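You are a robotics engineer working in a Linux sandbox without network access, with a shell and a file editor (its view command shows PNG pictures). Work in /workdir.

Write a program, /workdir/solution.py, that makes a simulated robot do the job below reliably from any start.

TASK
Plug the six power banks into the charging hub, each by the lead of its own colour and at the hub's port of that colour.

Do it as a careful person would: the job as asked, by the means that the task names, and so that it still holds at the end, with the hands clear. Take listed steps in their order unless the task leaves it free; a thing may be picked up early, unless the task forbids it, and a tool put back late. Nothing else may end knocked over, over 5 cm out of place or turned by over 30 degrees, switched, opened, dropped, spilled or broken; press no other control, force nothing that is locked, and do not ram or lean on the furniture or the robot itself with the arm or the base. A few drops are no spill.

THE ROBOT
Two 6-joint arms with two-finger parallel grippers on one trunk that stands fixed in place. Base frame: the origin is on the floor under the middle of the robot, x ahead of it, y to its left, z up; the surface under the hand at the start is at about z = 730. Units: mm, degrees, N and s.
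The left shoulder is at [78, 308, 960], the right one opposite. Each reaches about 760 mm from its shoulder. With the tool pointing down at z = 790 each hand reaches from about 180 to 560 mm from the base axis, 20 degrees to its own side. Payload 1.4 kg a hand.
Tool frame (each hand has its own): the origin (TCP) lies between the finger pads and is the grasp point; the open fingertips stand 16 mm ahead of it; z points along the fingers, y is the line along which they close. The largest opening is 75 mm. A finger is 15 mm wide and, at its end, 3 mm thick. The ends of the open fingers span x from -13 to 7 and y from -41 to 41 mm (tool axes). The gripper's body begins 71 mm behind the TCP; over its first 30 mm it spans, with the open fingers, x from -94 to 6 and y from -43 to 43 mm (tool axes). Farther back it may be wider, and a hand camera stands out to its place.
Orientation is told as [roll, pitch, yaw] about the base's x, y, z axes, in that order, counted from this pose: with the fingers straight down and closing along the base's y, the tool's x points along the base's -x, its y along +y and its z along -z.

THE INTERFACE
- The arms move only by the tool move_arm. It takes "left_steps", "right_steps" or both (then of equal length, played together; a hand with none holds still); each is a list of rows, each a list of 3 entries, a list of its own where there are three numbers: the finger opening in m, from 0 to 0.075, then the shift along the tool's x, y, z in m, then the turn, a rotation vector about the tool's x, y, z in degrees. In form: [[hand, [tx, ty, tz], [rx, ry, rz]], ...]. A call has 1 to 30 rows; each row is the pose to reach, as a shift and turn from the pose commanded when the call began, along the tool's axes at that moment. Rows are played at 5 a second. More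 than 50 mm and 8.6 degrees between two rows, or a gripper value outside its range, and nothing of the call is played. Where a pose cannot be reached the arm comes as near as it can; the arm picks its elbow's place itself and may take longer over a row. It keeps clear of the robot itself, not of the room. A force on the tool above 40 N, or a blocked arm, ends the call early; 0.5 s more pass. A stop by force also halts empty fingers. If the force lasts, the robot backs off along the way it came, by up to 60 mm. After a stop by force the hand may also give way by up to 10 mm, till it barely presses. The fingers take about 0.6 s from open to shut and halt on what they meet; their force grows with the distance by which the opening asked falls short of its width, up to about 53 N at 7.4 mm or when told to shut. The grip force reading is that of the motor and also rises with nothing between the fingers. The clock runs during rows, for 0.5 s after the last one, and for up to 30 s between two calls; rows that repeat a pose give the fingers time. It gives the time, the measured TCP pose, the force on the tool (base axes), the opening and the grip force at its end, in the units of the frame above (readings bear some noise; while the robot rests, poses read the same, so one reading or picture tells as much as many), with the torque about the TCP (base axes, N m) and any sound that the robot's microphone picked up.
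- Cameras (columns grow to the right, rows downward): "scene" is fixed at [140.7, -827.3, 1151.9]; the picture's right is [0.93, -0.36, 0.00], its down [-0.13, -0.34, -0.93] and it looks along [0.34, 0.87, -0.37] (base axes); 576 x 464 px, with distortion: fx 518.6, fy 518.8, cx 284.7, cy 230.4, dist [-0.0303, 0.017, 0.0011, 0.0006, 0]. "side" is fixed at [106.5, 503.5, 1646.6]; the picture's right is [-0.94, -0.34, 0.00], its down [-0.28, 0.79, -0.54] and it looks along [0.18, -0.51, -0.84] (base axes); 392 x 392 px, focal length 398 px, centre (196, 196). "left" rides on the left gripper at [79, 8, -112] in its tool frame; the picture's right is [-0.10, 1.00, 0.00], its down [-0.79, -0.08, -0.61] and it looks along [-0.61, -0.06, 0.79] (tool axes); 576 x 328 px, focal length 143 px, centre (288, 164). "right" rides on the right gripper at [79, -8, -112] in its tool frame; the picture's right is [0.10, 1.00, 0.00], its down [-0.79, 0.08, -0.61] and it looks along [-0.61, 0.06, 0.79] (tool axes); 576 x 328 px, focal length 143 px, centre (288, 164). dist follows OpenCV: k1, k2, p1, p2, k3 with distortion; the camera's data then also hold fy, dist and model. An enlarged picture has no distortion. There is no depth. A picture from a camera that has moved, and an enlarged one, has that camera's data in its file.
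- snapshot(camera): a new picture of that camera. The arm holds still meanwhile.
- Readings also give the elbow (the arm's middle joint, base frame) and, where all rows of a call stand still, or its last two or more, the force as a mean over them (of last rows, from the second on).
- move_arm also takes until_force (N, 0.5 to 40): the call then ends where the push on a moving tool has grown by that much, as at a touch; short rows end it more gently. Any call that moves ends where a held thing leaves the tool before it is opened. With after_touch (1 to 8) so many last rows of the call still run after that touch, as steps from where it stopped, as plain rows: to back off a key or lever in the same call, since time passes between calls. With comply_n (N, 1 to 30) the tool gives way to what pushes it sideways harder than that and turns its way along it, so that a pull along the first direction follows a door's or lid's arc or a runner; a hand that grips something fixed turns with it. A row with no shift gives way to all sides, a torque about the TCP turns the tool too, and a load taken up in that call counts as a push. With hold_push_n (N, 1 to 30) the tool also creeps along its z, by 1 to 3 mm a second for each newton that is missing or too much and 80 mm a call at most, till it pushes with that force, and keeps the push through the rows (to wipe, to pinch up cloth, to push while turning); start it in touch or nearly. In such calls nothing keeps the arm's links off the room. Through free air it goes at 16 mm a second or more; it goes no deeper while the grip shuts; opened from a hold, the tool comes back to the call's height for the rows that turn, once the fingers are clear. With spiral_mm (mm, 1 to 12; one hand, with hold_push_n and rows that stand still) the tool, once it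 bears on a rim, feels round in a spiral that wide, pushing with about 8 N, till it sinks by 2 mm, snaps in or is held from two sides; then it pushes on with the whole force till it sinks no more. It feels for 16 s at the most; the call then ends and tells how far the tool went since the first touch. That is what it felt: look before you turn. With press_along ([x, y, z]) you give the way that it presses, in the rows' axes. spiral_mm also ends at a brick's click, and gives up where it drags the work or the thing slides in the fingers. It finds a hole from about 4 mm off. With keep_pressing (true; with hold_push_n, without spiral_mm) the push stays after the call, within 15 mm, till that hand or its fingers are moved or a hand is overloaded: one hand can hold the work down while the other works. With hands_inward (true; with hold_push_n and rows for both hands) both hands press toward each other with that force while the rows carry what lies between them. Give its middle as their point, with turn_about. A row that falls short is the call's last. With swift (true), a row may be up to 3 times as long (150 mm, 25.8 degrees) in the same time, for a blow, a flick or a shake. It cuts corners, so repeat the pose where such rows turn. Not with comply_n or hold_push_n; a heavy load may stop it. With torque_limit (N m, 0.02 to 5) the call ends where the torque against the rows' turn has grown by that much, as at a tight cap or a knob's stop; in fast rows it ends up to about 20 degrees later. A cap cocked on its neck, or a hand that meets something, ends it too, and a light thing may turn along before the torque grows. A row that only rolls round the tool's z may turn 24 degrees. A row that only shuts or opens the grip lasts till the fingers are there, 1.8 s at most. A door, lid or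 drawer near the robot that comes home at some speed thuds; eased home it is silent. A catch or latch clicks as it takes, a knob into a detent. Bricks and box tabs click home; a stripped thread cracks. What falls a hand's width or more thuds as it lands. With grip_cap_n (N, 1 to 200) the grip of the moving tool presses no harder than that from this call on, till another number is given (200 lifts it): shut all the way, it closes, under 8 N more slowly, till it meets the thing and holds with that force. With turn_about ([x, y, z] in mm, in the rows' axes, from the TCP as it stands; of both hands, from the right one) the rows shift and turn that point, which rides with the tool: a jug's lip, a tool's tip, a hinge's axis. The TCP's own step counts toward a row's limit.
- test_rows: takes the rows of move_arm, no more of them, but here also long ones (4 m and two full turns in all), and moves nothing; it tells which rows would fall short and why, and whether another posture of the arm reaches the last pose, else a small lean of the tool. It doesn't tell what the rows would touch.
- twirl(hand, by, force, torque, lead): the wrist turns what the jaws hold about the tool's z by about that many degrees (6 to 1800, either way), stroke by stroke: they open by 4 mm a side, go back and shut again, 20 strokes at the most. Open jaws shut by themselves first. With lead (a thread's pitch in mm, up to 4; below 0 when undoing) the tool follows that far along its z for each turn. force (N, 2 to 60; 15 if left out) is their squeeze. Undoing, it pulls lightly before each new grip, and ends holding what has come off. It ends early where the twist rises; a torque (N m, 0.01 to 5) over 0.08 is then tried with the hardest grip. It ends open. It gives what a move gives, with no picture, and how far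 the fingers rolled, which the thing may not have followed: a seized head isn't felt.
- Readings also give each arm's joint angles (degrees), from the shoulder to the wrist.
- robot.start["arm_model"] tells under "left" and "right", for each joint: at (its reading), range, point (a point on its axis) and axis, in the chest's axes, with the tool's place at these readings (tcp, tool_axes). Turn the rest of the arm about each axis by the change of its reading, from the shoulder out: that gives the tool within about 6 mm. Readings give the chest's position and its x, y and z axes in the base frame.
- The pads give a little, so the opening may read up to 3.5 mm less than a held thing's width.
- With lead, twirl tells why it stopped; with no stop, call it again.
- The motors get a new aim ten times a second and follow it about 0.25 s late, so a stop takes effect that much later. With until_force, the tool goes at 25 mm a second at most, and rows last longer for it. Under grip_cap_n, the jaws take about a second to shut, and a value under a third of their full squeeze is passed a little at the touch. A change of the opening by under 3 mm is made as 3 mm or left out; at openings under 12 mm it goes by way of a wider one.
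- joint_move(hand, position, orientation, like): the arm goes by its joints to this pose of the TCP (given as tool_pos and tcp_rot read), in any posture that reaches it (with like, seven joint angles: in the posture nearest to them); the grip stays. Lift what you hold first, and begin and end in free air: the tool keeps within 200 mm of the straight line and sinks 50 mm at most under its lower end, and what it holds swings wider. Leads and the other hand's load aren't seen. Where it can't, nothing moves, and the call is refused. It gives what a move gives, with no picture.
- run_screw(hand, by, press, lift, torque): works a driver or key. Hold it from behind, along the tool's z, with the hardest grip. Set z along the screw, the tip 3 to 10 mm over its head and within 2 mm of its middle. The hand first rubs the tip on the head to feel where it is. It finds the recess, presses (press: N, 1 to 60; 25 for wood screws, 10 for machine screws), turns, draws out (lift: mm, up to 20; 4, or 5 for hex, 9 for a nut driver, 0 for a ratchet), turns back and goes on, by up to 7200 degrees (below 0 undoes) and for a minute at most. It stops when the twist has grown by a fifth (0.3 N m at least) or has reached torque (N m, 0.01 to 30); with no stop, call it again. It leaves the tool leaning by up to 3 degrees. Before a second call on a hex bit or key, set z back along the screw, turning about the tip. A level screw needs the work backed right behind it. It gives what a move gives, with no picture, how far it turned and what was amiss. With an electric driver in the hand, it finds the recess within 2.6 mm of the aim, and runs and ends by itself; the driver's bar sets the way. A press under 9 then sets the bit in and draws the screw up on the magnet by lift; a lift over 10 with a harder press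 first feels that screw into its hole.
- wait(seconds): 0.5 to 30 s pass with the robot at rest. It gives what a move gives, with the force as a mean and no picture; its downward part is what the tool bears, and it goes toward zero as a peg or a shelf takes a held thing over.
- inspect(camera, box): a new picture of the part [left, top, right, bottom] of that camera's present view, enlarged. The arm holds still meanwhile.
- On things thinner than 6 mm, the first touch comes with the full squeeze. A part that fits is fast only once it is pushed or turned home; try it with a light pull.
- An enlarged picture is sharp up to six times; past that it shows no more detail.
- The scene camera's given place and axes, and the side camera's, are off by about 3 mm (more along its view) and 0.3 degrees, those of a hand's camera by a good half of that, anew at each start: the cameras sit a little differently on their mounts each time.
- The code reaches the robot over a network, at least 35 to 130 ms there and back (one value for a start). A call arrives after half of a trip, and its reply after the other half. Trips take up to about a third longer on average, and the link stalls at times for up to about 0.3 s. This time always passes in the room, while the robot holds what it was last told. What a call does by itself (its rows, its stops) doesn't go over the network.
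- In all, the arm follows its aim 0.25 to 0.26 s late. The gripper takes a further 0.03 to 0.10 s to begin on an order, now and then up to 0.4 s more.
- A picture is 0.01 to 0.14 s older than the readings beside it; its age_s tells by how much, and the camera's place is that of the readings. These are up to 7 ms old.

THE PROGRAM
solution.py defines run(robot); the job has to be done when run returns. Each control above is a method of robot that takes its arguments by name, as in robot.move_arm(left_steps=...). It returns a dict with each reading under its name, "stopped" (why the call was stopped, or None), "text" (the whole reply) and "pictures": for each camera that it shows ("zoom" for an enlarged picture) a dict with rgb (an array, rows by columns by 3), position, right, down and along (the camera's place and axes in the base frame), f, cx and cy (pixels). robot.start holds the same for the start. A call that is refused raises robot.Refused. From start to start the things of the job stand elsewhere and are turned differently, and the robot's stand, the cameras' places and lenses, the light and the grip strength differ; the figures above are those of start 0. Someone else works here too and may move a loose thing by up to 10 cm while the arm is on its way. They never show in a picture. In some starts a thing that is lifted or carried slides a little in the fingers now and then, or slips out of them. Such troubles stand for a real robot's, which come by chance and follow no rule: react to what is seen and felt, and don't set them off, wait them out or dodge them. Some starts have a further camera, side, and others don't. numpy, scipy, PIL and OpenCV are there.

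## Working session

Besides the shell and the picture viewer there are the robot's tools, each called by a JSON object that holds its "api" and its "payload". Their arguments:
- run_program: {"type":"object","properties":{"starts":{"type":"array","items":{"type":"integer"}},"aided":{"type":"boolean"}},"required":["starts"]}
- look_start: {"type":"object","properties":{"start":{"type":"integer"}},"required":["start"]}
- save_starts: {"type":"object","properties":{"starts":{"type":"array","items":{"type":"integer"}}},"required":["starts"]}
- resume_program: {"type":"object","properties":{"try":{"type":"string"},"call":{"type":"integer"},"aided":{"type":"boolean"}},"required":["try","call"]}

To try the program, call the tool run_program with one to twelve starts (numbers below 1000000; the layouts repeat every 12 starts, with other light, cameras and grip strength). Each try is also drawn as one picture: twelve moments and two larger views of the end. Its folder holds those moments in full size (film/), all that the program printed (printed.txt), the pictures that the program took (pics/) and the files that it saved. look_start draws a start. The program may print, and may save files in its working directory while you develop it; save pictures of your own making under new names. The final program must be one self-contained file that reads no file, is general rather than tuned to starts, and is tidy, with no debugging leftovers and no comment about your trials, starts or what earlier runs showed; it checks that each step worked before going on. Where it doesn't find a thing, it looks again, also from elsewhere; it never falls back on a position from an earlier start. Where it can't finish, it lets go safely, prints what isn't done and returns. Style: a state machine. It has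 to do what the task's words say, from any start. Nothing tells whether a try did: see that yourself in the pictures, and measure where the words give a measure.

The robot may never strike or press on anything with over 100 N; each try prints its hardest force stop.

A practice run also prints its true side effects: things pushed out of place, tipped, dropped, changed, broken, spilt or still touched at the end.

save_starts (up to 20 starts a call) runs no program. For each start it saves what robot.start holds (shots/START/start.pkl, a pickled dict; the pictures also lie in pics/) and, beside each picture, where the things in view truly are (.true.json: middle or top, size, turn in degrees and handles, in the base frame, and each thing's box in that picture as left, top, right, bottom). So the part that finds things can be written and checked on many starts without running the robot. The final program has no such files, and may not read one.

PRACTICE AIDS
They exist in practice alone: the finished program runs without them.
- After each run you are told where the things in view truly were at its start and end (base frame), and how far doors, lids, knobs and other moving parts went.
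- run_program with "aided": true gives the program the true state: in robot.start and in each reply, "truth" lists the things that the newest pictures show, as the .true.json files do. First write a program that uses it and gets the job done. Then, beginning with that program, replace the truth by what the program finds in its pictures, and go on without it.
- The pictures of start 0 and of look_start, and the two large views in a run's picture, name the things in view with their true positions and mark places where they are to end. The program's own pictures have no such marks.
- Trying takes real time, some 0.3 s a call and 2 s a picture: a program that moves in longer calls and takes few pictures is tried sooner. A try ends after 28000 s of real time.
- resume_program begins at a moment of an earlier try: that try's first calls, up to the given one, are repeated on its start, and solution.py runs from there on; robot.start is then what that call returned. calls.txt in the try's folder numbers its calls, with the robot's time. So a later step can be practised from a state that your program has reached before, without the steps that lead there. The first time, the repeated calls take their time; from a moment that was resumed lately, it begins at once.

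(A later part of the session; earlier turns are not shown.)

```bash
cd /workdir && cat src/a_geom.py src/b_vision.py
```

```text
import cv2
import numpy as np
from numpy.linalg import inv, norm
from scipy.optimize import least_squares
from scipy.spatial.transform import Rotation


def turn(vector):
    return Rotation.from_rotvec(vector, degrees=True).as_matrix()


def turn_of(T):
    return Rotation.from_matrix(T[:3, :3]).as_rotvec(degrees=True)


def euler(roll=0.0, pitch=0.0, yaw=0.0):
    return Rotation.from_euler('xyz', [roll, pitch, yaw], degrees=True).as_matrix()


def angles(T):
    return Rotation.from_matrix(T[:3, :3]).as_euler('xyz', degrees=True)


def pose(place=(0, 0, 0), axes=None):
    T = np.eye(4)
    T[:3, 3] = place
    if axes is not None:
        T[:3, :3] = axes
    return T


def carry(T, points):
    return np.asarray(points) @ T[:3, :3].T + T[:3, 3]


def tool(place, tilt, yaw=0.0, roll=0.0):
    """A tool pose whose fingers point down, and forward by tilt degrees."""
    return pose(place, euler(roll, 0, yaw) @ euler(0, -tilt) @ np.diag([-1.0, 1.0, -1.0]))


def between(A, B, share):
    return pose(A[:3, 3] + share * (B[:3, 3] - A[:3, 3]), turn(share * turn_of(B @ inv(A))) @ A[:3, :3])


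def wrap(degrees, period=360):
    return (degrees + period / 2) % period - period / 2


class Chain:
    """The kinematics of one arm, in the base frame."""
    JOINTS = [0, 1, 3, 4, 5, 6]

    def __init__(self, model, chest):
        self.zero = np.array(model['at'])[self.JOINTS]
        self.limits = np.array(model['range'])[self.JOINTS]
        self.points = carry(chest, np.array(model['point'])[self.JOINTS])
        axes = np.array(model['axis'])[self.JOINTS] @ chest[:3, :3].T
        self.axes = axes / norm(axes, axis=1, keepdims=True)
        self.home = chest @ pose(model['tcp'], Rotation.from_matrix(np.transpose(model['tool_axes'])).as_matrix())

    def links(self, q):
        """The tool's pose, and each joint's axis and a point on it."""
        T, axes, points = np.eye(4), [], []
        for R, axis, point in zip(turn(self.axes * (q - self.zero)[:, None]), self.axes, self.points):
            axes.append(T[:3, :3] @ axis)
            points.append(carry(T, point))
            T = T @ pose(point - R @ point, R)
        return T @ self.home, np.array(axes), np.array(points)

    def forward(self, q):
        return self.links(q)[0]

    def solve(self, goal, q):
        """The joint angles near q that come closest to the goal, and by how much they miss it."""
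        for _ in range(30):
            T, axes, points = self.links(q)
            error = np.r_[goal[:3, 3] - T[:3, 3], 4 * turn_of(goal @ inv(T))]
            if norm(error) < 0.005:
                break
            J = np.r_[np.radians(np.cross(axes, T[:3, 3] - points).T), 4 * axes.T]
            step = np.linalg.solve(J.T @ J + 0.02 * np.eye(6), J.T @ error)
            q = np.clip(q + step * min(1, 20 / abs(step).max()), *self.limits.T)
        return q, norm(error)


# ---------------------------------------------------------------- pictures

COLOURS = ('red', 'orange', 'yellow', 'green', 'blue', 'purple')
HUES = np.array([2.0, 23.0, 46.0, 124.0, 221.0, 275.0])
HUE_SPANS = np.array([11.0, 11.0, 12.0, 35.0, 25.0, 25.0])
GAMMA = 1.8


def colour_cast(rgb):
    """The gain of each channel, judged by the grey parts of a picture."""
    image = rgb.astype(np.float32)
    high, low = image.max(2), image.min(2)
    grey = image[(high > 60) & (high < 235) & (high - low < 0.3 * high)]
    return np.median(grey / grey.mean(1, keepdims=True), 0)


class View:
    """A picture with its colours sorted. T is the camera's pose in the station's frame."""

    def __init__(self, picture, cast):
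        self.rgb = picture['rgb']
        self.f, self.centre = picture['f'], np.array([picture['cx'], picture['cy']])
        axes = np.stack([picture['right'], picture['down'], picture['along']], 1)
        self.read = self.T = pose(picture['position'], Rotation.from_matrix(axes).as_matrix())
        balanced = (self.rgb / cast).astype(np.float32)
        smooth = cv2.GaussianBlur(balanced, (0, 0), 0.6)
        self.hue, saturation, value = cv2.split(cv2.cvtColor(smooth / 255, cv2.COLOR_RGB2HSV))
        self.purity = saturation * value / (value + 0.06)
        off = abs(wrap(self.hue[..., None] - HUES.astype(np.float32)))
        vivid = (self.purity > 0.28) & (saturation * value > 0.06) & (off.min(2) < 25)
        self.kind = np.where(vivid, off.argmin(2), -1).astype(np.int8)
        self.light = cv2.GaussianBlur((balanced / 160) ** GAMMA * (160 / GAMMA), (0, 0), 0.6)
        self.tinted = {None: np.dstack([self.light, smooth.min(2)])}

    def layers(self, colour):
        """The light of each pixel, and how purely it shows that colour; for None, how white it is."""
        if colour not in self.tinted:
            share = np.clip((HUE_SPANS[colour] - abs(wrap(self.hue - HUES[colour]))) / 6 + 0.5, 0, 1)
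            self.tinted[colour] = np.dstack([self.light, self.purity * share]).astype(np.float32)
        return self.tinted[colour]

    def project(self, points, T=None):
        seen = carry(inv(self.T if T is None else T), points)
        return seen[..., :2] / np.maximum(seen[..., 2:], 1.0) * self.f + self.centre

    def on_level(self, pixels, z):
        """Where the rays of these pixels meet the level z."""
        flat = (np.asarray(pixels, float) - self.centre) / self.f
        rays = flat @ self.T[:3, :2].T + self.T[:3, 2]
        return self.T[:3, 3] + rays * (z - self.T[2, 3]) / np.minimum(rays[..., 2:], -1e-3)

    def patches(self):
        """The colour and the middle of each whole, four-cornered patch."""
        found = []
        for colour in range(len(COLOURS)):
            count, index, stats, _ = cv2.connectedComponentsWithStats((self.kind == colour).astype(np.uint8))
            for i, (x, y, w, h, area) in enumerate(stats[1:count], 1):
                if area < 25 or min(x, y) < 3 or x + w > index.shape[1] - 3 or y + h > index.shape[0] - 3:
                    continue
                m = cv2.moments((index[y:y + h, x:x + w] == i).astype(np.uint8))
                fill = area ** 2 / (12 * np.sqrt(max(m['mu20'] * m['mu02'] - m['mu11'] ** 2, 1e-6)))
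                if 0.97 < fill < 1.08:
                    found.append((colour, np.array([x + m['m10'] / area, y + m['m01'] / area])))
        return found


def rounded_box(low, high, radius):
    """Points whose hull is a box, or a flat plate, with rounded edges."""
    low, high = np.array(low, float), np.array(high, float)
    radii = np.minimum(radius, (high - low) / 2)
    arc = np.radians(np.linspace(0, 90, 5))
    ball = np.array([[np.cos(u) * np.cos(v), np.sin(u) * np.cos(v), np.sin(v)] for u in arc for v in arc])
    if radius and not radii.all():
        ball = np.zeros((5, 3))
        ball[:, radii > 0] = np.stack([np.cos(arc), np.sin(arc)], 1)
    signs = np.array(np.meshgrid(*[[-1, 1]] * 3)).reshape(3, -1, 1).transpose(1, 2, 0)
    points = (low + high) / 2 + signs * ((high - low) / 2 - radii + ball * radii)
    return np.unique(points.reshape(-1, 3).round(3), axis=0)


class Part:
    """A convex solid of one colour, a hole in that colour, or (with no colour) a thin bright rim."""

    def __init__(self, solid, colour, hole=False, shown=None):
        self.solid, self.colour, self.sign, self.shown = solid, colour, -1 if hole else 1, shown

    def outline(self, view, T, spacing=1.5):
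        """Points on the silhouette: in the part's frame, in the picture, their normals, pixels per mm."""
        seen = carry(inv(view.T) @ T, self.solid)
        if seen[:, 2].min() < 25:
            return None
        pixels = seen[:, :2] / seen[:, 2:] * view.f + view.centre
        size = np.array(view.kind.shape[::-1])
        if (pixels.max(0) < 0).any() or (pixels.min(0) > size).any():
            return None
        ring = cv2.convexHull(pixels.astype(np.float32), returnPoints=False)[:, 0]
        ring = np.r_[ring, ring[0]]
        run = np.r_[0, np.cumsum(norm(np.diff(pixels[ring], axis=0), axis=1))]
        step = max(spacing * view.f / seen[:, 2].mean(), 2.0)
        marks = np.arange(step / 2, run[-1], step)
        i = np.searchsorted(run, marks) - 1
        a, b, t = ring[i], ring[i + 1], (marks - run[i]) / (run[i + 1] - run[i])
        t = t / seen[b, 2] / (t / seen[b, 2] + (1 - t) / seen[a, 2])
        points = self.solid[a] + t[:, None] * (self.solid[b] - self.solid[a])
        side = pixels[b] - pixels[a]
        normals = side[:, ::-1] * [1, -1] / norm(side, axis=1, keepdims=True)
        scale = view.f / (seen[a, 2] + t * (seen[b, 2] - seen[a, 2]))
        pixels = view.project(carry(T, points))
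        keep = (pixels > 5).all(1) & (pixels < size - 6).all(1)
        if self.shown:
            keep &= self.shown(points)
        return (points[keep], pixels[keep], normals[keep], scale[keep]) if keep.any() else None


class Edges:
    """The outline of a part as it is found in a view, within reach mm of where it is expected."""

    def __init__(self, view, part, outline, reach):
        points, pixels, normals, scale = outline
        span = int(max(2, np.ceil(reach * scale.mean())))
        flank = int(np.clip(round(0.5 * scale.mean()), 2, 3))
        steps = np.arange(-span - flank - 1, span + flank + 2)
        across = pixels[:, None] + steps[:, None] * normals[:, None] * part.sign
        along = normals[:, None, ::-1] * [-1, 1]
        layers = sum(cv2.remap(view.layers(part.colour), (across + k * along).astype(np.float32), None,
                               cv2.INTER_LINEAR, borderMode=cv2.BORDER_REPLICATE) for k in (-1, 0, 1)) / 3
        profile, mid = layers[..., 3], np.arange(flank + 1, len(steps) - flank - 1)
        if part.colour is None:
            far = max(2, round(1.1 * scale.mean()))
            ground = np.maximum(*[profile[:, np.clip(mid + k, 0, len(steps) - 1)] for k in (-far, far)])
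            peak = cv2.GaussianBlur(profile, (0, 1), max(0.6, 0.25 * scale.mean()))
            good = peak[:, mid] - ground > 5 + 0.08 * ground
        else:
            peak = norm(np.gradient(layers[..., :3], axis=1), axis=2)
            inner, outer = profile[:, mid - flank], profile[:, mid + flank]
            good = (inner > 0.25) & (inner - outer > 0.15) & (outer < 0.6 * inner)
        good &= (peak[:, mid] >= peak[:, mid - 1]) & (peak[:, mid] > peak[:, mid + 1])
        best = mid[np.where(good, abs(steps[mid]), np.inf).argmin(1)]
        a, b, c = (peak[np.arange(len(best)), best + k] for k in (-1, 0, 1))
        shift = (steps[best] + np.clip(0.5 * (a - c) / np.minimum(a - 2 * b + c, -1e-3), -0.6, 0.6)) * part.sign
        found = good.any(1)
        self.view, self.part, self.sought = view, part, len(found)
        self.points, self.normals, self.scale = points[found], normals[found], scale[found]
        self.pixels = (pixels + shift[:, None] * normals)[found]

    def misfit(self, T):
        return ((self.view.project(carry(T, self.points)) - self.pixels) * self.normals).sum(1)


class Fit:
    """Finds the numbers x, each within about its spread of zero, that lay the parts onto the views.

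    place(x, view) gives the pose of the parts for that view.
    """

    def __init__(self, views, parts, place, spread, reaches):
        spread = np.asarray(spread, float)
        self.x, self.matched, self.share, self.edges = np.zeros(len(spread)), 0, 0.0, []
        for reach in reaches:
            self.edges = [Edges(view, part, outline, reach) for view in views for part in parts
                          if (outline := part.outline(view, place(self.x, view)))]
            if not sum(len(edges.points) for edges in self.edges):
                self.matched, self.share = 0, 0.0
                return

            def misfit(x):
                poses = {view: place(x, view) for view in views}
                return np.concatenate([edges.misfit(poses[edges.view]) for edges in self.edges])

            scale = np.concatenate([edges.scale for edges in self.edges])
            start = misfit(self.x)
            J = np.stack([(misfit(self.x + 0.02 * d) - start) / 0.02 for d in np.diag(spread)], 1)
            step = np.zeros(len(spread))
            for softness in (0.6, 0.4, 0.25, 0.25):
                weight = 1.5 / (1 + ((start + J @ step) / np.maximum(softness * reach * scale, 0.4)) ** 2) ** 2
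                step = -np.linalg.solve((J.T * weight) @ J + np.eye(len(spread)),
                                        (J.T * weight) @ start + self.x / spread)
            self.x = self.x + step * spread
            self.matched = int((abs(start + J @ step) < np.maximum(0.3 * scale, 0.7)).sum())
            self.share = self.matched / sum(edges.sought for edges in self.edges)
```

```bash
cd /workdir && cat src/c_things.py src/d_arm.py src/e_survey.py
```

```text
# ---------------------------------------------------------------- the things
# The station's frame has its origin on the table under the middle of the hub's front, x into the hub, z up.

PORT_HEIGHT = 33.0
HUB_PORTS = (2.5 - np.arange(6)) * 36.0
BANK_PORTS = np.array([265.0, 220.0, 175.0, -175.0, -220.0, -265.0])
LABELS = np.array([[0, y, 11.8] for y in HUB_PORTS] + [[15.0, y, 54.85] for y in HUB_PORTS])
FURNITURE = [rounded_box([-1, -114, 0], [110, 114, 56], 0)] + [
    rounded_box([-4, y - 71, 0], [110, y + 71, 46], 0) for y in (220, -220)]


class Shape:
    """A kind of plug. Its frame lies in the middle of its body, with x toward the metal tip."""

    def __init__(self, name, size, radius, shell, seated):
        self.name, self.half, self.radius, self.seated = name, np.array(size) / 2, radius, seated
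        self.tip = np.array([size[0] / 2 + shell, 0, 0])
        self.body = rounded_box(-self.half, self.half, radius)
        self.bounds = rounded_box(-self.half - [10, 0, 0], self.half + [shell, 0, 0], 0)


LARGE = Shape('large', (25.7, 15.9, 8.9), 2.2, 9.0, 8.5)
SMALL = Shape('small', (23.8, 12.0, 7.9), 2.2, 6.5, 6.0)


def hub_parts(colours):
    parts = []
    for y, colour in zip(HUB_PORTS, colours):
        parts.append(Part(rounded_box([0, y - 12, 5.45], [0, y + 12, 18.2], 3.8), colour))
        parts.append(Part(rounded_box([5.65, y - 12, 54.85], [24.3, y + 12, 54.85], 3.9), colour))
        parts.append(Part(rounded_box([0, y - 6.93, PORT_HEIGHT - 3.27], [0, y + 6.93, PORT_HEIGHT + 3.27], 0), None))
    return parts


def bank_parts(y, colour):
    return [Part(rounded_box([0, y - 5.35, PORT_HEIGHT - 2.55], [0, y + 5.35, PORT_HEIGHT + 2.55], 0), colour, hole=True),
            Part(rounded_box([0, y - 11.85, 21.3], [94.5, y + 11.85, 44.6], 3.0), colour,
                 shown=lambda points: (points[:, 2] > 34) | (points[:, 0] < 1.5))]


def match_labels(view):
    """Lays the hub's two rows of labels onto the patches of a view.

    Gives a score, the camera's pose that goes with it, and for each label that is seen its colour and pixel.
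    """
    patches = view.patches()
    best = (0, None, {})
    if len(patches) < 6:
        return best
    colours, pixels = (np.array(column) for column in zip(*patches))
    spots = view.on_level(pixels, LABELS[0, 2])
    for a, b in np.ndindex(len(spots), len(spots)):
        line = spots[a] - spots[b]
        if line[1] <= 1.5 * abs(line[0]) or colours[a] == colours[b]:
            continue
        facing = euler(yaw=np.degrees(np.arctan2(line[0], line[1])))
        for apart in range(2, 6):
            stretch = (HUB_PORTS[0] - HUB_PORTS[apart]) / norm(line)
            for first in range(6 - apart if 0.8 < stretch < 1.25 else 0):
                T = pose(LABELS[first] + facing @ (view.T[:3, 3] - spots[a]) * stretch, facing @ view.T[:3, :3])
                off = norm(view.project(LABELS, T)[:, None] - pixels, axis=2) * norm(LABELS[first] - T[:3, 3]) / view.f
                nearest, hit = off.argmin(1), off.min(1) < 8
                same = (colours[nearest[:6]] == colours[nearest[6:]])[hit[:6] & hit[6:]]
                score = hit.sum() + same.sum() - 3 * (~same).sum() - off.min(1)[hit].mean() / 8
                if score > best[0]:
                    best = (score, T, {k: patches[nearest[k]] for k in np.flatnonzero(hit)})
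    return best


# ---------------------------------------------------------------- the arms

STIFFNESS = np.radians([80, 80, 80, 10, 10, 10])  # N m for each degree that a joint lags its aim
OPEN = 75.0
TABLE_LEVEL = 730.0


class Arm:
    """One arm. Its poses are true ones in the station's frame: the readings, corrected by the joints' offsets."""

    def __init__(self, robot, side):
        start = robot.start
        self.robot, self.side, self.sign = robot, side, 1 if side == 'left' else -1
        self.chain = Chain(start['arm_model'][side], pose(start['chest position'], np.transpose(start['chest axes'])))
        self.station = pose([0, 0, TABLE_LEVEL])
        self.offsets = self.usual_offsets = np.zeros(6)
        self.opening = OPEN
        self.take(start)
        self.aim = self.read
        picture = start['pictures'][side]
        self.cast = colour_cast(picture['rgb'])
        self.lens = View(picture, self.cast)
        self.mount = inv(self.read) @ self.lens.read

    def take(self, reply):
        self.read = pose(reply[self.side + '_tool_pos'], euler(*reply[self.side + '_tcp_rot'])) @ tool((0, 0, 0), 0)
        self.q = self.chain.solve(self.read, np.array(reply[self.side + '_joint angles'])[Chain.JOINTS])[0]
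        self.gap = reply[self.side + '_finger_gap']
        force = reply.get(self.side + '_mean force', reply[self.side + '_ft_force'])
        self.force = np.array(force) @ self.station[:3, :3]
        self.stopped = reply['stopped']

    def correction(self, q, offsets=None):
        """Turns a pose that is read at the joint angles q into the true one."""
        offsets = self.offsets if offsets is None else offsets
        return inv(self.station) @ self.chain.forward(q + offsets) @ inv(self.chain.forward(q))

    def where(self):
        return self.correction(self.q) @ self.read

    def joints(self, T):
        return self.chain.solve(self.station @ T, self.q + self.offsets)[0] - self.offsets

    def reserve(self, T):
        """By how many degrees the joints stay clear of their limits and of a straight elbow; below 0 out of reach."""
        goal = self.station @ T
        swing = self.sign * np.degrees(np.arctan2(*(self.chain.points[0] - goal[:3, 3])[1::-1] * [1, -1]))
        q, miss = self.chain.solve(goal, np.array([swing, 40, 90, 30, 90, 0.0]))
        return -miss if miss > 0.5 else min(abs(q[:, None] - self.chain.limits).min() - 8, q[2] - 35)

    def play(self, aims, **options):
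        """Commands these poses (as they would be read), one to a row."""
        for first in range(0, len(aims), 30):
            steps = [inv(self.aim) @ aim for aim in aims[first:first + 30]]
            rows = [[self.opening / 1000, (step[:3, 3] / 1000).tolist(), turn_of(step).tolist()] for step in steps]
            self.take(self.robot.move_arm(**{self.side + '_steps': rows}, **options))
            self.aim = self.read if self.stopped else self.aim @ steps[-1]
            if self.stopped:
                return False
        return True

    def line(self, start, goal, pace):
        count = int(np.ceil(max(norm(goal[:3, 3] - start[:3, 3]) / pace, norm(turn_of(goal @ inv(start))) / 7, 0.1)))
        return [between(start, goal, k / count) for k in range(1, count + 1)]

    def move(self, *goals, pace=35.0, lead=0.0, rest=1, **options):
        """Goes through the goals in straight lines, pace mm to a row. The joints aim past them by lead."""
        aims = [self.aim]
        for goal in goals:
            aims += self.line(aims[-1], self.chain.forward(self.joints(goal) + lead), pace)
        return self.play(aims[1:] + aims[-1:] * rest, **options)

    def lead_for(self, force, point):
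        """How far the joints must aim past their place for the point to push with that force."""
        _, axes, points = self.chain.links(self.q + self.offsets)
        return np.cross(axes, carry(self.station, point) - points) @ (self.station[:3, :3] @ force) / 1000 / STIFFNESS

    def register(self, view, parts, reaches=(5, 3, 1.5, 0.7)):
        """Refines the joints' offsets for this posture by the parts of the station that the view shows."""
        fit = Fit([view], parts, lambda x, _: view.T @ inv(self.correction(view.q, self.offsets + x) @ view.read),
                  np.full(6, 0.5), reaches)
        if fit.matched >= 60:
            self.offsets = self.offsets + fit.x
            view.T = self.correction(view.q) @ view.read
        return fit.matched >= 60

    def grip(self, opening, rows=4):
        self.opening = opening
        self.play([self.aim] * rows)

    def look(self, target, zoom):
        size = np.array(self.lens.kind.shape[::-1])
        box = np.round(size / zoom)
        corner = np.clip(np.round(self.lens.project(target, self.where() @ self.mount) - box / 2), 0, size - box)
        reply = self.robot.inspect(camera=self.side, box=np.r_[corner, corner + box].astype(int).tolist())
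        view = View(reply['pictures']['zoom'], self.cast)
        view.q, view.T = self.q, self.correction(self.q) @ view.read
        return view


class Trouble(Exception):
    """A step that did not work."""


class Station:
    """Finds the hub and the banks, and by them the offsets of the arms' joints."""

    def __init__(self, arms):
        self.arms = arms
        self.sightings = []
        self.hub_colours = self.bank_colours = None
        self.parts = []

    def sight(self, arm, view):
        """Finds the hub in a view, and keeps the place of its labels there for the calibration."""
        score, T, labels = match_labels(view)
        colours = self.hub_colours or [labels.get(k, labels.get(k + 6, [None]))[0] for k in range(6)]
        missing = set(range(6)) - set(colours)
        if score < 6 or len(missing) > 1 or len(missing) != colours.count(None):
            return False
        colours = [missing.pop() if colour is None else int(colour) for colour in colours]
        marks, pixels = LABELS[list(labels)], np.array([pixel for _, pixel in labels.values()])

        def swung(x):
            return pose(x[:3] + T[:3, 3], turn(x[3:]) @ T[:3, :3])

        T = view.T = swung(least_squares(lambda x: np.r_[(view.project(marks, swung(x)) - pixels).ravel(), x / 10],
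                                         np.zeros(6), loss='soft_l1').x)
        fit = Fit([view], hub_parts(colours), lambda x, _: T @ inv(swung(x)), [4, 4, 4, 1, 1, 1], (3, 2, 1, 0.7))
        if fit.matched < 250:
            return False
        view.T = swung(fit.x)
        if self.hub_colours is None:
            self.hub_colours, self.parts = colours, hub_parts(colours)
            rough = view.read @ inv(view.T)
            for each in self.arms:
                each.station = pose([*rough[:2, 3], each.station[2, 3]], euler(yaw=angles(rough)[2]))
        self.sightings.append((arm, view, marks, view.project(marks)))
        self.calibrate()
        return True

    def calibrate(self):
        def misfit(x):
            for arm, offsets in zip(self.arms, x[4:].reshape(2, 6)):
                arm.station = pose(x[:3], euler(yaw=x[3]))
                arm.offsets = arm.usual_offsets = offsets
            seen = [(view.project(marks, arm.correction(view.q) @ view.read) - pixels).ravel() * 200 / view.f
                    for arm, view, marks, pixels in self.sightings]
            return np.concatenate(seen + [x[4:] / 2, [(x[2] - TABLE_LEVEL) / 3]])

        left, right = self.arms
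        guess = np.r_[left.station[:3, 3], angles(left.station)[2], left.usual_offsets, right.usual_offsets]
        misfit(least_squares(misfit, guess, loss='soft_l1').x)
```

```bash
cd /workdir && cat src/f_plugs.py x2.py z_log.py dev.py e1.py e3.py
```

```text
# ---------------------------------------------------------------- plugs on the table

class Plan:
    """A view redrawn as seen from straight above, one mm to a cell: the colour of what lies on the table."""
    LOW, HIGH = np.array([-360, -480]), np.array([0, 420])
    BARE, UNSEEN = -1, -2

    def __init__(self, view, solids):
        kind = view.kind.copy()
        for solid in solids:
            if carry(inv(view.T), solid)[:, 2].min() > 5:
                corners = np.clip(view.project(solid), -2e4, 2e4).astype(np.int32)
                cv2.fillConvexPoly(kind, cv2.convexHull(corners), self.UNSEEN)
        x, y = np.mgrid[self.LOW[0]:self.HIGH[0], self.LOW[1]:self.HIGH[1]]
        pixels = view.project(np.stack([x, y, np.full_like(x, 4)], -1)).astype(np.float32)
        self.view = view
        self.kind = cv2.remap(kind, pixels, None, cv2.INTER_NEAREST, borderValue=self.UNSEEN)

    def at(self, points):
        cells = np.clip(np.round(points[..., :2] - self.LOW).astype(int), 0, self.HIGH - self.LOW - 1)
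        return self.kind[cells[..., 0], cells[..., 1]]

    def lumps(self, colour):
        """Places where that colour is wider than a cable, but narrower than a cloth."""
        mask = (self.kind == colour).astype(np.float32)
        seen = cv2.blur((self.kind != self.UNSEEN).astype(np.float32), (61, 61))
        density = cv2.GaussianBlur(mask, (0, 0), 3.5) * (cv2.blur(mask, (61, 61)) < 0.42 * seen)
        for _ in range(12):
            cell = np.unravel_index(density.argmax(), density.shape)
            if density[cell] < 0.68:
                return
            cv2.circle(density, (int(cell[1]), int(cell[0])), 15, 0, -1)
            yield self.LOW + cell

    def best_lay(self, colour, shape, middle):
        """The pose near middle at which a plug of that shape explains the colours best, and its score."""
        length, width = shape.half[:2]
        along = np.linspace(-length + 2, length - 2, 7)
        body = [(u, v) for u in along for v in np.linspace(-width + 1.2, width - 1.2, 4)]
        beside = [(u, v) for u in along for v in (-width - 3.5, width + 3.5)]
        beside += [(-length - u, v) for u in (5, 8) for v in (-6, 6)]
        ahead = [(length + u, v) for u in (5, 7, 9) for v in (-3, 0, 3)]
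        cable = [(-length - u, 0) for u in (3, 5, 7, 9, 11, 13)]
        groups = ((body, 1.0), (beside, -0.7), (ahead, -0.4), (cable, 0.4))
        points = np.concatenate([group for group, _ in groups])
        weights = np.concatenate([np.full(len(group), weight / len(group)) for group, weight in groups])
        yaws = np.arange(-180, 180, 7.5)
        turned = points @ turn(np.outer(yaws, [0, 0, 1]))[:, :2, :2].transpose(0, 2, 1)
        places = middle + np.mgrid[-9:10:1.5, -9:10:1.5].reshape(2, -1).T
        kinds = self.at(places[:, None, None] + turned)
        scores = np.where(kinds == colour, 1.0, np.where(kinds == self.BARE, 0.0, 0.4)) @ weights
        place, yaw = np.unravel_index(scores.argmax(), scores.shape)
        return pose([*places[place], shape.half[2]], euler(yaw=yaws[yaw])), scores.max()

    def plugs(self, colour):
        """The plugs of that colour, surest first."""
        found = []
        for middle in self.lumps(colour):
            for shape in (LARGE, SMALL):
                T, score = self.best_lay(colour, shape, middle)
                if score > 0.8:
                    plug = Plug(colour, shape, T)
                    plug.trust = plug.measure([self.view], [3, 3, 1, 4, 2, 8], (3, 2, 1.2, 0.8)) + score / 2
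                    found.append(plug)
        kept = []
        for plug in sorted(found, key=lambda plug: -plug.trust):
            if plug.trust > 0.9 and all(norm(plug.T[:3, 3] - other.T[:3, 3]) > 14 for other in kept):
                kept.append(plug)
        return kept


class Plug:
    def __init__(self, colour, shape, T):
        self.colour, self.shape, self.T, self.trust = colour, shape, T, 0.0

    def measure(self, views, spread, reaches):
        """Fits the plug's pose to its outline. Gives the share of the outline that was found."""
        start = self.T

        def place(x, _=None):
            return start @ pose(x[:3], turn(x[3:]))

        fit = Fit(views, [Part(self.shape.body, self.colour)], place, spread, reaches)
        self.T = place(fit.x)
        return fit.share
CORNER=np.array([7.0,0,16])
def pick(arm,st,colour,shape,y):
    TAG[0]='table'; arm.offsets=arm.usual_offsets; arm.opening=75
    arm.move(tool([-120,y,170],-3)); v=arm.look([-130,y,0],2); arm.register(v,st.parts)
    plug=[p for p in Plan(v,FURNITURE).plugs(colour) if p.shape is shape][0]
    def grasp(h):
        yaw=angles(plug.T)[2]; c=carry(plug.T,[5-shape.half[0],0,0]); c[2]=h
        return tool(c,30,yaw)@pose(-CORNER)
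    arm.opening=2*shape.half[1]+14
    arm.move(grasp(50)); TAG[0]='hover'
    v=arm.look([0,plug.T[1,3],20],2); ok=arm.register(v,st.parts)
    v=arm.look(plug.T[:3,3],5); old=plug.T; sh=plug.measure([v],[3,3,1,3,2,4],(5,3,1.5,1,.6)); dbg('hover',ok,sh,old[:3,3],plug.T[:3,3],angles(plug.T))
    lead=np.zeros(6)
    for k in range(3):
        if k: arm.move(grasp(30),lead=lead,rest=0)
        arm.move(grasp(10),lead=lead,pace=8); e=arm.where()[:3,3]-grasp(10)[:3,3]; dbg('  err',e)
        lead=lead+0.8*(arm.joints(grasp(10))-arm.q)
        if norm(e[:2])<2: break
    arm.move(grasp(-3),lead=lead,pace=4); dbg('  down',carry(arm.where(),CORNER)-carry(grasp(0),CORNER),arm.force)
    arm.grip(0); dbg('  gap',arm.gap,carry(arm.where(),CORNER)-carry(grasp(0),CORNER))
    held=inv(arm.where())@plug.T
    arm.move(grasp(45),pace=15); TAG[0]='held'
    return plug,inhand(arm,plug,held,[2,2,2,3,3,3],(4,3,2,1,.6,.4))
def inhand(arm,plug,held,spread,reaches,v=None):
    plug.T=arm.where()@held; old=plug.T
    v=v or arm.look(plug.T[:3,3],6); sh=plug.measure([v],spread,reaches)
    D=inv(old)@plug.T; dbg('  inhand %.2f'%sh,D[:3,3],angles(D)); LOG[v.n].update(plug=plug.T,shape=plug.shape.name,colour=plug.colour,T=v.T)
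    return inv(arm.where())@plug.T
def plug_in(arm,st,colour,shape,y,ylook,off=(0,0)):
    dbg('=====',COLOURS[colour],shape.name)
    plug,held=pick(arm,st,colour,shape,ylook)
    at=lambda x:pose(np.array([x,y+off[0],PORT_HEIGHT+off[1]])-shape.tip)@inv(held)
    tip=lambda:carry(arm.where()@held,shape.tip)-[0,y,PORT_HEIGHT]
    arm.move(pose([0,0,20])@at(-45),at(-25),pace=20); TAG[0]='port'
    arm.register(arm.look([0,y,30],2.2),st.parts); held=inhand(arm,plug,held,[1,1,1,2,2,2],(1.5,1,.6,.4))
    lead=np.zeros(6)
    def see():
        a=tip(); v=arm.look([0,y,28],3); ok=arm.register(v,st.parts,(2,1,.6)); LOG[v.n].update(T=v.T,plug=arm.where()@held,shape=shape.name,colour=colour)
        dbg('tip',tip(),angles(arm.where()@held),'F',np.array(arm.reply[arm.side+'_ft_force']),ok,v.n)
    arm.move(at(-16),lead=lead,rest=0); arm.move(at(-4),lead=lead,pace=2); see()
    lead=lead+(arm.joints(at(-4))-arm.q)
    for k in range(8):
        arm.move(at(-12),lead=lead,rest=0,pace=6)
        push=arm.lead_for([1,0,0],[0,y,33])
        arm.play([arm.chain.forward(arm.joints(at(x))+lead+push*np.clip(x/2,0,1)) for x in (-10,-8,-6,-4,-2,0,2,2)]); see()
        e=tip()-[0,*off]; e[0]=0
        if abs(e).max()<0.3: break
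        lead=lead+0.7*(arm.joints(pose(-e)@arm.where())-arm.q)
    TAG[0]='push'
    for F in (8,11,14,17,20,24):
        q=arm.joints(at(2))+lead; push=arm.lead_for([F,0,0],[0,y,33])
        arm.play([arm.chain.forward(q+push*u) for u in [.2,.4,.55,.7,.8,.9,1,1,1,1,.75,.5,.25,.1,.1]]); dbg('F',F); see()
        if tip()[0]>4: break
    arm.move(at(tip()[0]),lead=lead,pace=15,rest=2); see()
    arm.grip(2*shape.half[1]+10); arm.move(pose([-10,0,60])@arm.where()); arm.look([-10,y,33],6)
def run(robot):
  try:
    arms,st=survey(robot,['right']); arm=arms[1]
    plug_in(arm,st,5,LARGE,HUB_PORTS[3],-160)
    plug_in(arm,st,5,SMALL,BANK_PORTS[5],-160)
    plug_in(arm,st,2,LARGE,HUB_PORTS[4],-60)
    arm.opening=75; arm.move(tool([-120,-120,170],-8)); arm.look([-130,-120,0],1.7)
  finally: save()

import pickle
LOG=[]; TAG=['']
np.set_printoptions(suppress=True,precision=2,linewidth=170)
_f=open('out.txt','w')
def dbg(*a): print(*a,file=_f,flush=True)
_look=Arm.look
def look(self,target,zoom):
    v=_look(self,target,zoom)
    LOG.append(dict(side=self.side,rgb=v.rgb,f=v.f,c=v.centre,read=v.read,q=v.q,T=v.T,cast=self.cast,tag=TAG[0],offsets=self.offsets.copy(),station=self.station.copy(),hand=self.read,gap=self.gap)); v.n=len(LOG)-1
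    return v
Arm.look=look
def save(**kw): pickle.dump(dict(log=LOG,**kw),open('log.pkl','wb'))

_take=Arm.take
def take(self,r):
    _take(self,r); self.reply=r
    ex={k:v for k,v in r.items() if not k.startswith(('left_','right_','chest','left j','right j','stop')) and k not in('text','pictures','t','stopped','truth','arm_model')}
    if ex or r['stopped']: dbg('   !',r['t'],r['stopped'],str(ex)[:200])
Arm.take=take
def survey(robot,sides):
    arms=[Arm(robot,s) for s in ('left','right')]; st=Station(arms)
    arms[0].move(tool([330,400,200],10))
    for arm in arms[::-1]:
        sg=arm.sign; TAG[0]='hub'
        if st.hub_colours is None:
            for y in (-20,-140,80):
                arm.move(tool([400,y,170],30))
                if st.sight(arm,arm.look([540,y,20],1.6)): break
        if arm.side in sides:
            for p,tilt,yaw in (([-70,sg*60,120],35,0),([-90,sg*200,130],25,-sg*20),([-90,sg*20,90],40,sg*15)):
                T=tool(p,tilt,yaw)
                while arm.reserve(T)<0: T=pose([-10,sg*10,0])@T
                arm.move(T); st.sight(arm,arm.look([0,0,25],2))
        if sides!=[arm.side] and (arm.side=='right' or 'left' in sides): arm.move(inv(arm.station)@tool([330,sg*400,930],10))
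    st.bank_colours=[0,3,2,4,1,5]
    for y,c in zip(BANK_PORTS,st.bank_colours): st.parts+=bank_parts(y,c)
    return arms,st
import pickle,glob,time,json,sys
from PIL import Image
for f in sorted(glob.glob('/workdir/src/[a-y]_*.py')): exec(compile(open(f).read(),f,'exec'))
np.set_printoptions(suppress=True,linewidth=170,precision=2)
def draw(view, T, parts, edges=(), scale=2, flip=True):
    im = cv2.resize(view.rgb, None, fx=scale, fy=scale, interpolation=cv2.INTER_CUBIC)
    P = lambda u: tuple(int(round(v)) for v in (u + 0.5) * scale - 0.5)
    for p in parts:
        got = p.outline(view, T, 0.5)
        if got:
            for u in got[1]: cv2.circle(im, P(u), 0, (255, 255, 255), -1)
    for e in edges:
        if e.view is view:
            for u, r in zip(e.pixels, e.misfit(T)): cv2.circle(im, P(u), 2 if scale>1.5 else 1, (0, 255, 255) if abs(r) < 0.8 else (255, 0, 255), -1)
    return im[::-1, ::-1] if flip else im
def sheet(ims,cols,name='/workdir/v/m.png'):
    h=max(i.shape[0] for i in ims); w=max(i.shape[1] for i in ims); rows=(len(ims)+cols-1)//cols
    W=np.zeros((rows*h,cols*w,3),np.uint8)
    for k,i in enumerate(ims): W[k//cols*h:k//cols*h+i.shape[0],k%cols*w:k%cols*w+i.shape[1]]=i
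    Image.fromarray(W).save(name)
def lastrun(n=1): return sorted(glob.glob('/workdir/runs/*'))[-n]
def view_of(L):
    R=L['read']
    v=View(dict(rgb=L['rgb'],f=L['f'],cx=L['c'][0],cy=L['c'][1],right=R[:3,0],down=R[:3,1],along=R[:3,2],position=R[:3,3]),L['cast']); v.q=L['q']; v.T=L['T']; return v
class Fake:
    def __init__(s,n): s.start=pickle.load(open(f'/workdir/shots/{n%12}/start.pkl','rb'))
from dev import *
def truth(n):
    t=json.load(open(glob.glob(f'shots/{n}/pics/*scene.true.json')[0]))
    t=t if isinstance(t,list) else [v for v in t.values() if isinstance(v,list)][0]
    return t
if __name__=='__main__':
  ims=[]
  for n in range(12):
    D=pickle.load(open(f'runs/014_start{n}/log.pkl','rb')); t0=time.time(); F=[]
    for L in D['log']:
        if L['tag']!='table': continue
        v=view_of(L); P=Plan(v,FURNITURE)
        for c in range(6): F+=[(p,v) for p in P.plugs(c)]
    G=[]
    for p,v in sorted(F,key=lambda a:-a[0].trust):
        for g in G:
            if g[0].colour==p.colour and norm(g[0].T[:3,3]-p.T[:3,3])<16: g.append(p); break
        else: G.append([p])
    print(n,round(time.time()-t0,1),len(G),' '.join('%s%s%.2f%s'%(COLOURS[g[0].colour][0],g[0].shape.name[0].upper(),g[0].trust,''.join('.' if p.shape is g[0].shape and abs(wrap(angles(p.T)[2]-angles(g[0].T)[2]))<10 else '[%.2f]'%p.trust for p in g[1:])) for g in sorted(G,key=lambda g:-g[0].T[1,3])))
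from dev import *
D=pickle.load(open((sys.argv[1] if '/' in sys.argv[1] else lastrun())+'/log.pkl','rb'))['log']
ims=[]
for i in [int(a) for a in sys.argv[1:] if '/' not in a]:
    L=D[i]; v=view_of(L); im=v.rgb[::-1,::-1].copy()
    if 'plug' in L:
        shape=SMALL if L.get('shape')=='small' else LARGE; c=L.get('colour',2)
        fit=Fit([v],[Part(shape.body,c)],lambda x,_:L['plug']@pose(x),[.001]*3,(1,))
        s=max(1,int(round(1700/v.f))); im=draw(v,L['plug'],[Part(shape.body,c)],fit.edges,s,False); u=np.maximum(v.project(L['plug'][:3,3])*s,0).astype(int)
        im=np.pad(im,((170,400),(225,400),(0,0)))[u[1]:u[1]+380,u[0]:u[0]+450][::-1,::-1].copy()
    else: im=cv2.resize(im,(450,256),interpolation=cv2.INTER_AREA)
    cv2.putText(im,'%d %s'%(i,L['tag']),(2,14),0,.5,(255,255,255)); ims.append(im)
sheet(ims,3)
```

```bash
cd /workdir && ls runs/017*/ runs/017*/film | head -50; cat runs/017*/out.txt
```

```text
runs/017_start0/:
calls.txt
film
film.png
log.pkl
out.txt
pics
printed.txt
solution.py

runs/017_start0/film:
00_0s.png
01_18s.png
02_36s.png
03_48s.png
04_68s.png
05_87s.png
06_106s.png
07_129s.png
08_153s.png
09_173s.png
10_202s.png
11_234s.png
===== purple large
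hover True 0.84 [-129.34 -177.72    4.37] [-130.62 -176.6     5.21] [ -0.64  -0.51 -19.73]
  err [ 2.19 -0.34  3.15]
  err [ 0.36 -0.39  1.07]
  down [ 0.58 -0.16  0.96] [-3.28 -0.69  9.9 ]
  gap 14.7 [ 1.41 -0.01  0.95]
  inhand 0.58 [ 0.11 -1.23  0.5 ] [ 1.29  0.24 -0.29]
  inhand 0.55 [-0.06  0.16  0.33] [ 0.16 -1.13 -0.07]
tip [-5.11  0.02  1.93] [-0.01 -0.31 -0.17] F [-2.3 -1.3 -0.1] True 10
tip [-0.29  0.48  1.05] [0.11 0.54 0.41] F [-4.3  0.1  1.8] True 11
tip [0.07 0.63 1.39] [0.17 0.27 0.24] F [-5.  -0.5  1. ] True 12
tip [-0.45 -0.17 -0.63] [0.05 0.58 0.39] F [-3.4 -1.   1. ] True 13
tip [-0.22 -0.08  0.7 ] [-0.15  0.59  0.21] F [-2.2  0.   1.8] True 14
tip [ 0.01 -0.55  0.59] [-0.15  0.57  0.09] F [-5.2 -1.8  2.6] True 15
tip [ 0.08 -0.8  -0.49] [-0.13  0.27  0.17] F [-3.8 -0.7  0.2] True 16
tip [-0.33  0.17 -0.48] [-0.15  0.26  0.27] F [-4.3 -1.1  1. ] True 17
tip [ 0.05  0.52 -0.49] [-0.19  0.78  0.09] F [-1.2  1.2  1. ] True 18
F 8
tip [ 1.48  0.3  -0.65] [-0.15  0.49  0.4 ] F [-1.9  0.5  2. ] True 19
F 11
tip [ 2.81  0.13 -0.74] [-0.31  0.28  0.31] F [-3.5 -0.7  1.1] True 20
F 14
tip [ 3.49  0.08 -0.47] [-0.06  0.21  0.33] F [-3.2  0.   0.5] True 21
F 17
tip [ 4.27  0.04 -0.53] [-0.05  0.04  0.34] F [-2.5  0.6  1.5] True 22
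tip [ 3.93 -0.15 -0.66] [-0.07  0.18  0.43] F [-1.6 -1.1  1.4] True 23
===== purple small
hover True 0.5581395348837209 [ -92.52 -140.6     3.93] [ -93.09 -139.99    4.62] [ -1.04  -1.38 -67.65]
  err [ 0.39 -0.09  3.4 ]
  down [ 1.26 -0.15  1.1 ] [-0.38 -0.81  3.6 ]
  gap 11.3 [-1.38 -1.53  1.2 ]
  inhand 0.50 [ 0.64 -2.64  0.82] [1.72 0.23 0.62]
  inhand 0.58 [ 0.17 -0.36  0.02] [ 0.04 -0.11  0.52]
tip [-5.14 -2.53  2.55] [ 0.2  -0.49  0.12] F [-2.1 -0.5  0.5] True 31
tip [ 0.6   2.31 -0.3 ] [-0.31  0.77  0.03] F [-3.4 -0.7  0.9] True 32
tip [ 0.61  3.1  -0.7 ] [-0.15  0.58 -0.07] F [-4.7  0.7  1. ] True 33
tip [ 0.72 -0.26  0.39] [-0.37  0.42  0.02] F [-4.6  0.3  1.5] True 34
tip [ 0.68 -0.43 -0.77] [-0.29  0.61 -0.04] F [-2.8  1.5  0.2] True 35
tip [ 0.2  -1.01  0.07] [-0.18  0.73  0.09] F [-3.1 -0.1  1.2] True 36
tip [ 0.49 -0.64 -0.36] [-0.18  0.52 -0.06] F [-4.4  0.8  1.4] True 37
tip [ 0.46 -0.18  0.91] [-0.26  0.46 -0.09] F [-3.8  0.2  1.2] True 38
tip [-0.26 -0.7   0.01] [-0.4   0.64 -0.18] F [-4.3  0.1  0.8] True 39
F 8
tip [ 0.96 -0.04 -0.41] [-0.3   0.63 -0.36] F [-4.   1.1  0.1] True 40
F 11
tip [ 1.31  0.12 -0.19] [-0.26  0.39 -0.41] F [-3.1 -0.1  0.5] True 41
F 14
tip [2.39 0.57 0.17] [ 0.07  0.18 -0.29] F [-1.9  0.5 -1.1] True 42
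   ! 153.0 None {'heard': 'snap'}
F 17
tip [6.25 0.98 1.45] [-0.34 -0.43  0.08] F [-2.4 -0.7 -0.4] True 43
tip [5.54 1.03 0.81] [-0.23  0.28 -0.02] F [-3.  0.  0.] True 44
===== yellow large
hover True 0.9215686274509803 [-78.94 -38.35   4.41] [-77.36 -38.33   5.7 ] [ -0.2   -0.2  -17.61]
  err [2.73 0.81 4.62]
  err [1.29 0.44 1.12]
  down [4.14 1.19 1.33] [-0.71  0.18  3.2 ]
  gap 15.0 [ 3.15 -1.49  0.98]
  inhand 0.63 [ 1.37 -1.42  0.42] [0.16 0.43 1.17]
  inhand 0.62 [-0.29 -0.32 -0.2 ] [0.29 1.12 0.4 ]
tip [-15.07  -2.29  -4.33] [-0.63  1.96  0.08] F [-3.9 -0.4  0.9] True 52
tip [-0.7  -1.79 -1.56] [-0.23  0.69  0.07] F [-5.8 -1.   2.4] True 53
tip [-1.13 -3.27 -0.48] [-0.64  0.63 -0.3 ] F [-6.4 -1.2  0.9] True 54
tip [-0.14  1.2   0.69] [-0.35  0.58 -0.09] F [-5.3 -0.9 -0.2] True 55
tip [0.15 1.07 0.7 ] [-0.42  0.36 -0.06] F [-5.1 -2.1 -0.2] True 56
tip [0.45 1.49 0.19] [-0.24  0.26 -0.04] F [-5.7 -1.4  1. ] True 57
tip [0.16 1.68 0.32] [-0.12  0.13  0.21] F [-5.  -0.1 -0.3] True 58
tip [0.43 0.8  0.5 ] [0.07 0.19 0.24] F [-5.9 -0.3  1.6] True 59
tip [0.28 0.76 0.13] [0.06 0.08 0.35] F [-5.7 -1.3  2.4] True 60
F 8
tip [2.47 1.05 0.03] [0.13 0.06 0.4 ] F [-1.9  0.9  3.3] True 61
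F 11
tip [ 2.48  1.04 -0.01] [0.21 0.01 0.41] F [-3.3  0.3  1. ] True 62
F 14
tip [2.98 0.7  0.33] [ 0.29 -0.05  0.48] F [-5.3  0.   1.9] True 63
   ! 226.3 None {'heard': 'snap'}
F 17
tip [7.65 0.93 0.43] [ 0.31 -0.92  0.43] F [-1.6 -0.2 -0.8] True 64
tip [7.76 0.87 0.28] [ 0.26 -0.15  0.56] F [-2.9  0.3 -0.5] True 65
```

View /workdir/runs/017_start0/film.png

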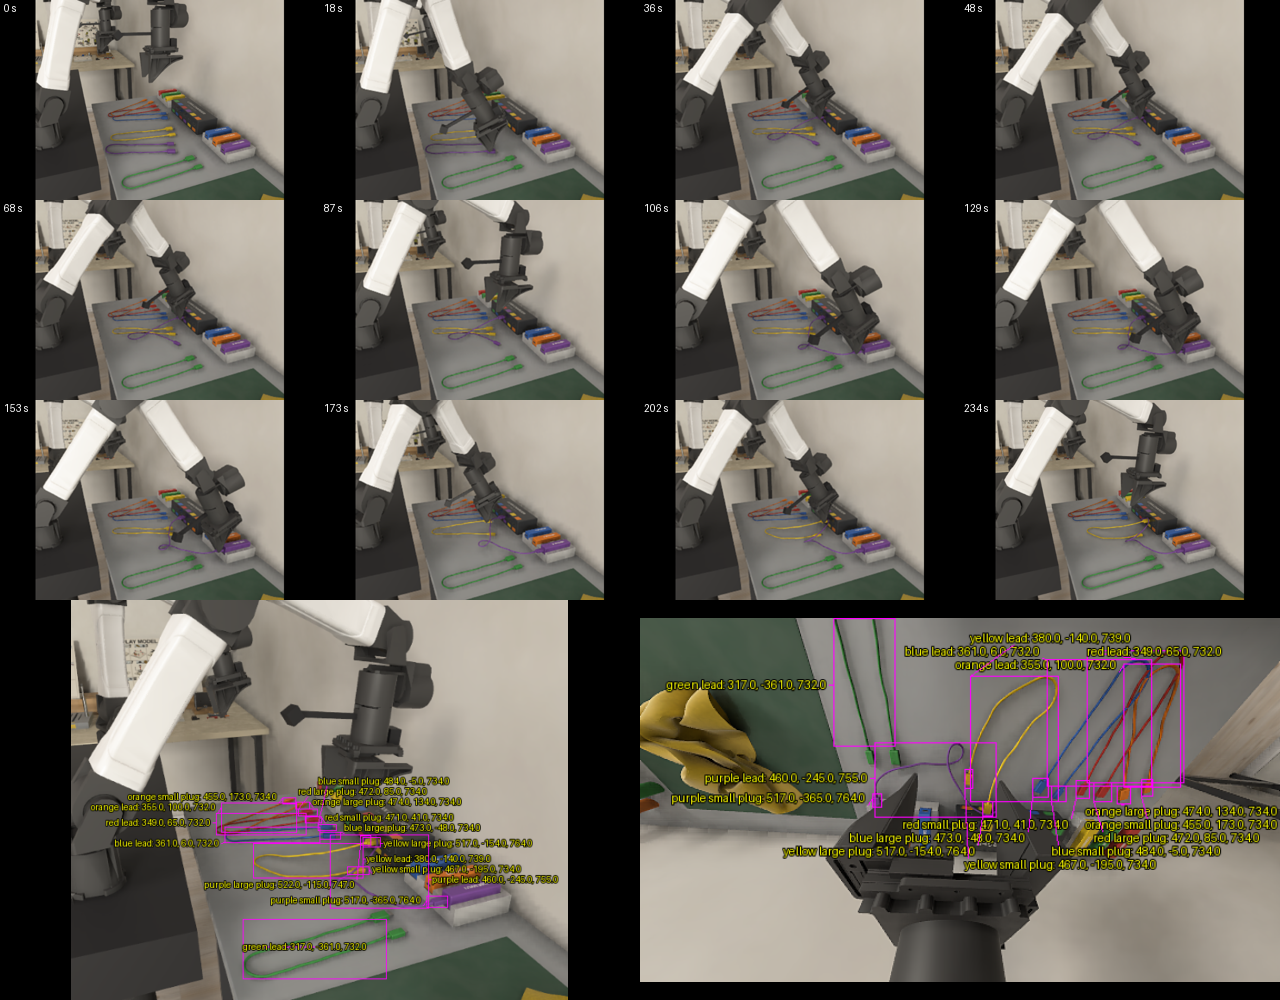

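```bash
cd /workdir && python e3.py runs/017_start0 18 22 23 24 25 46 52 66 67 && echo ok
```

```text
ok
```

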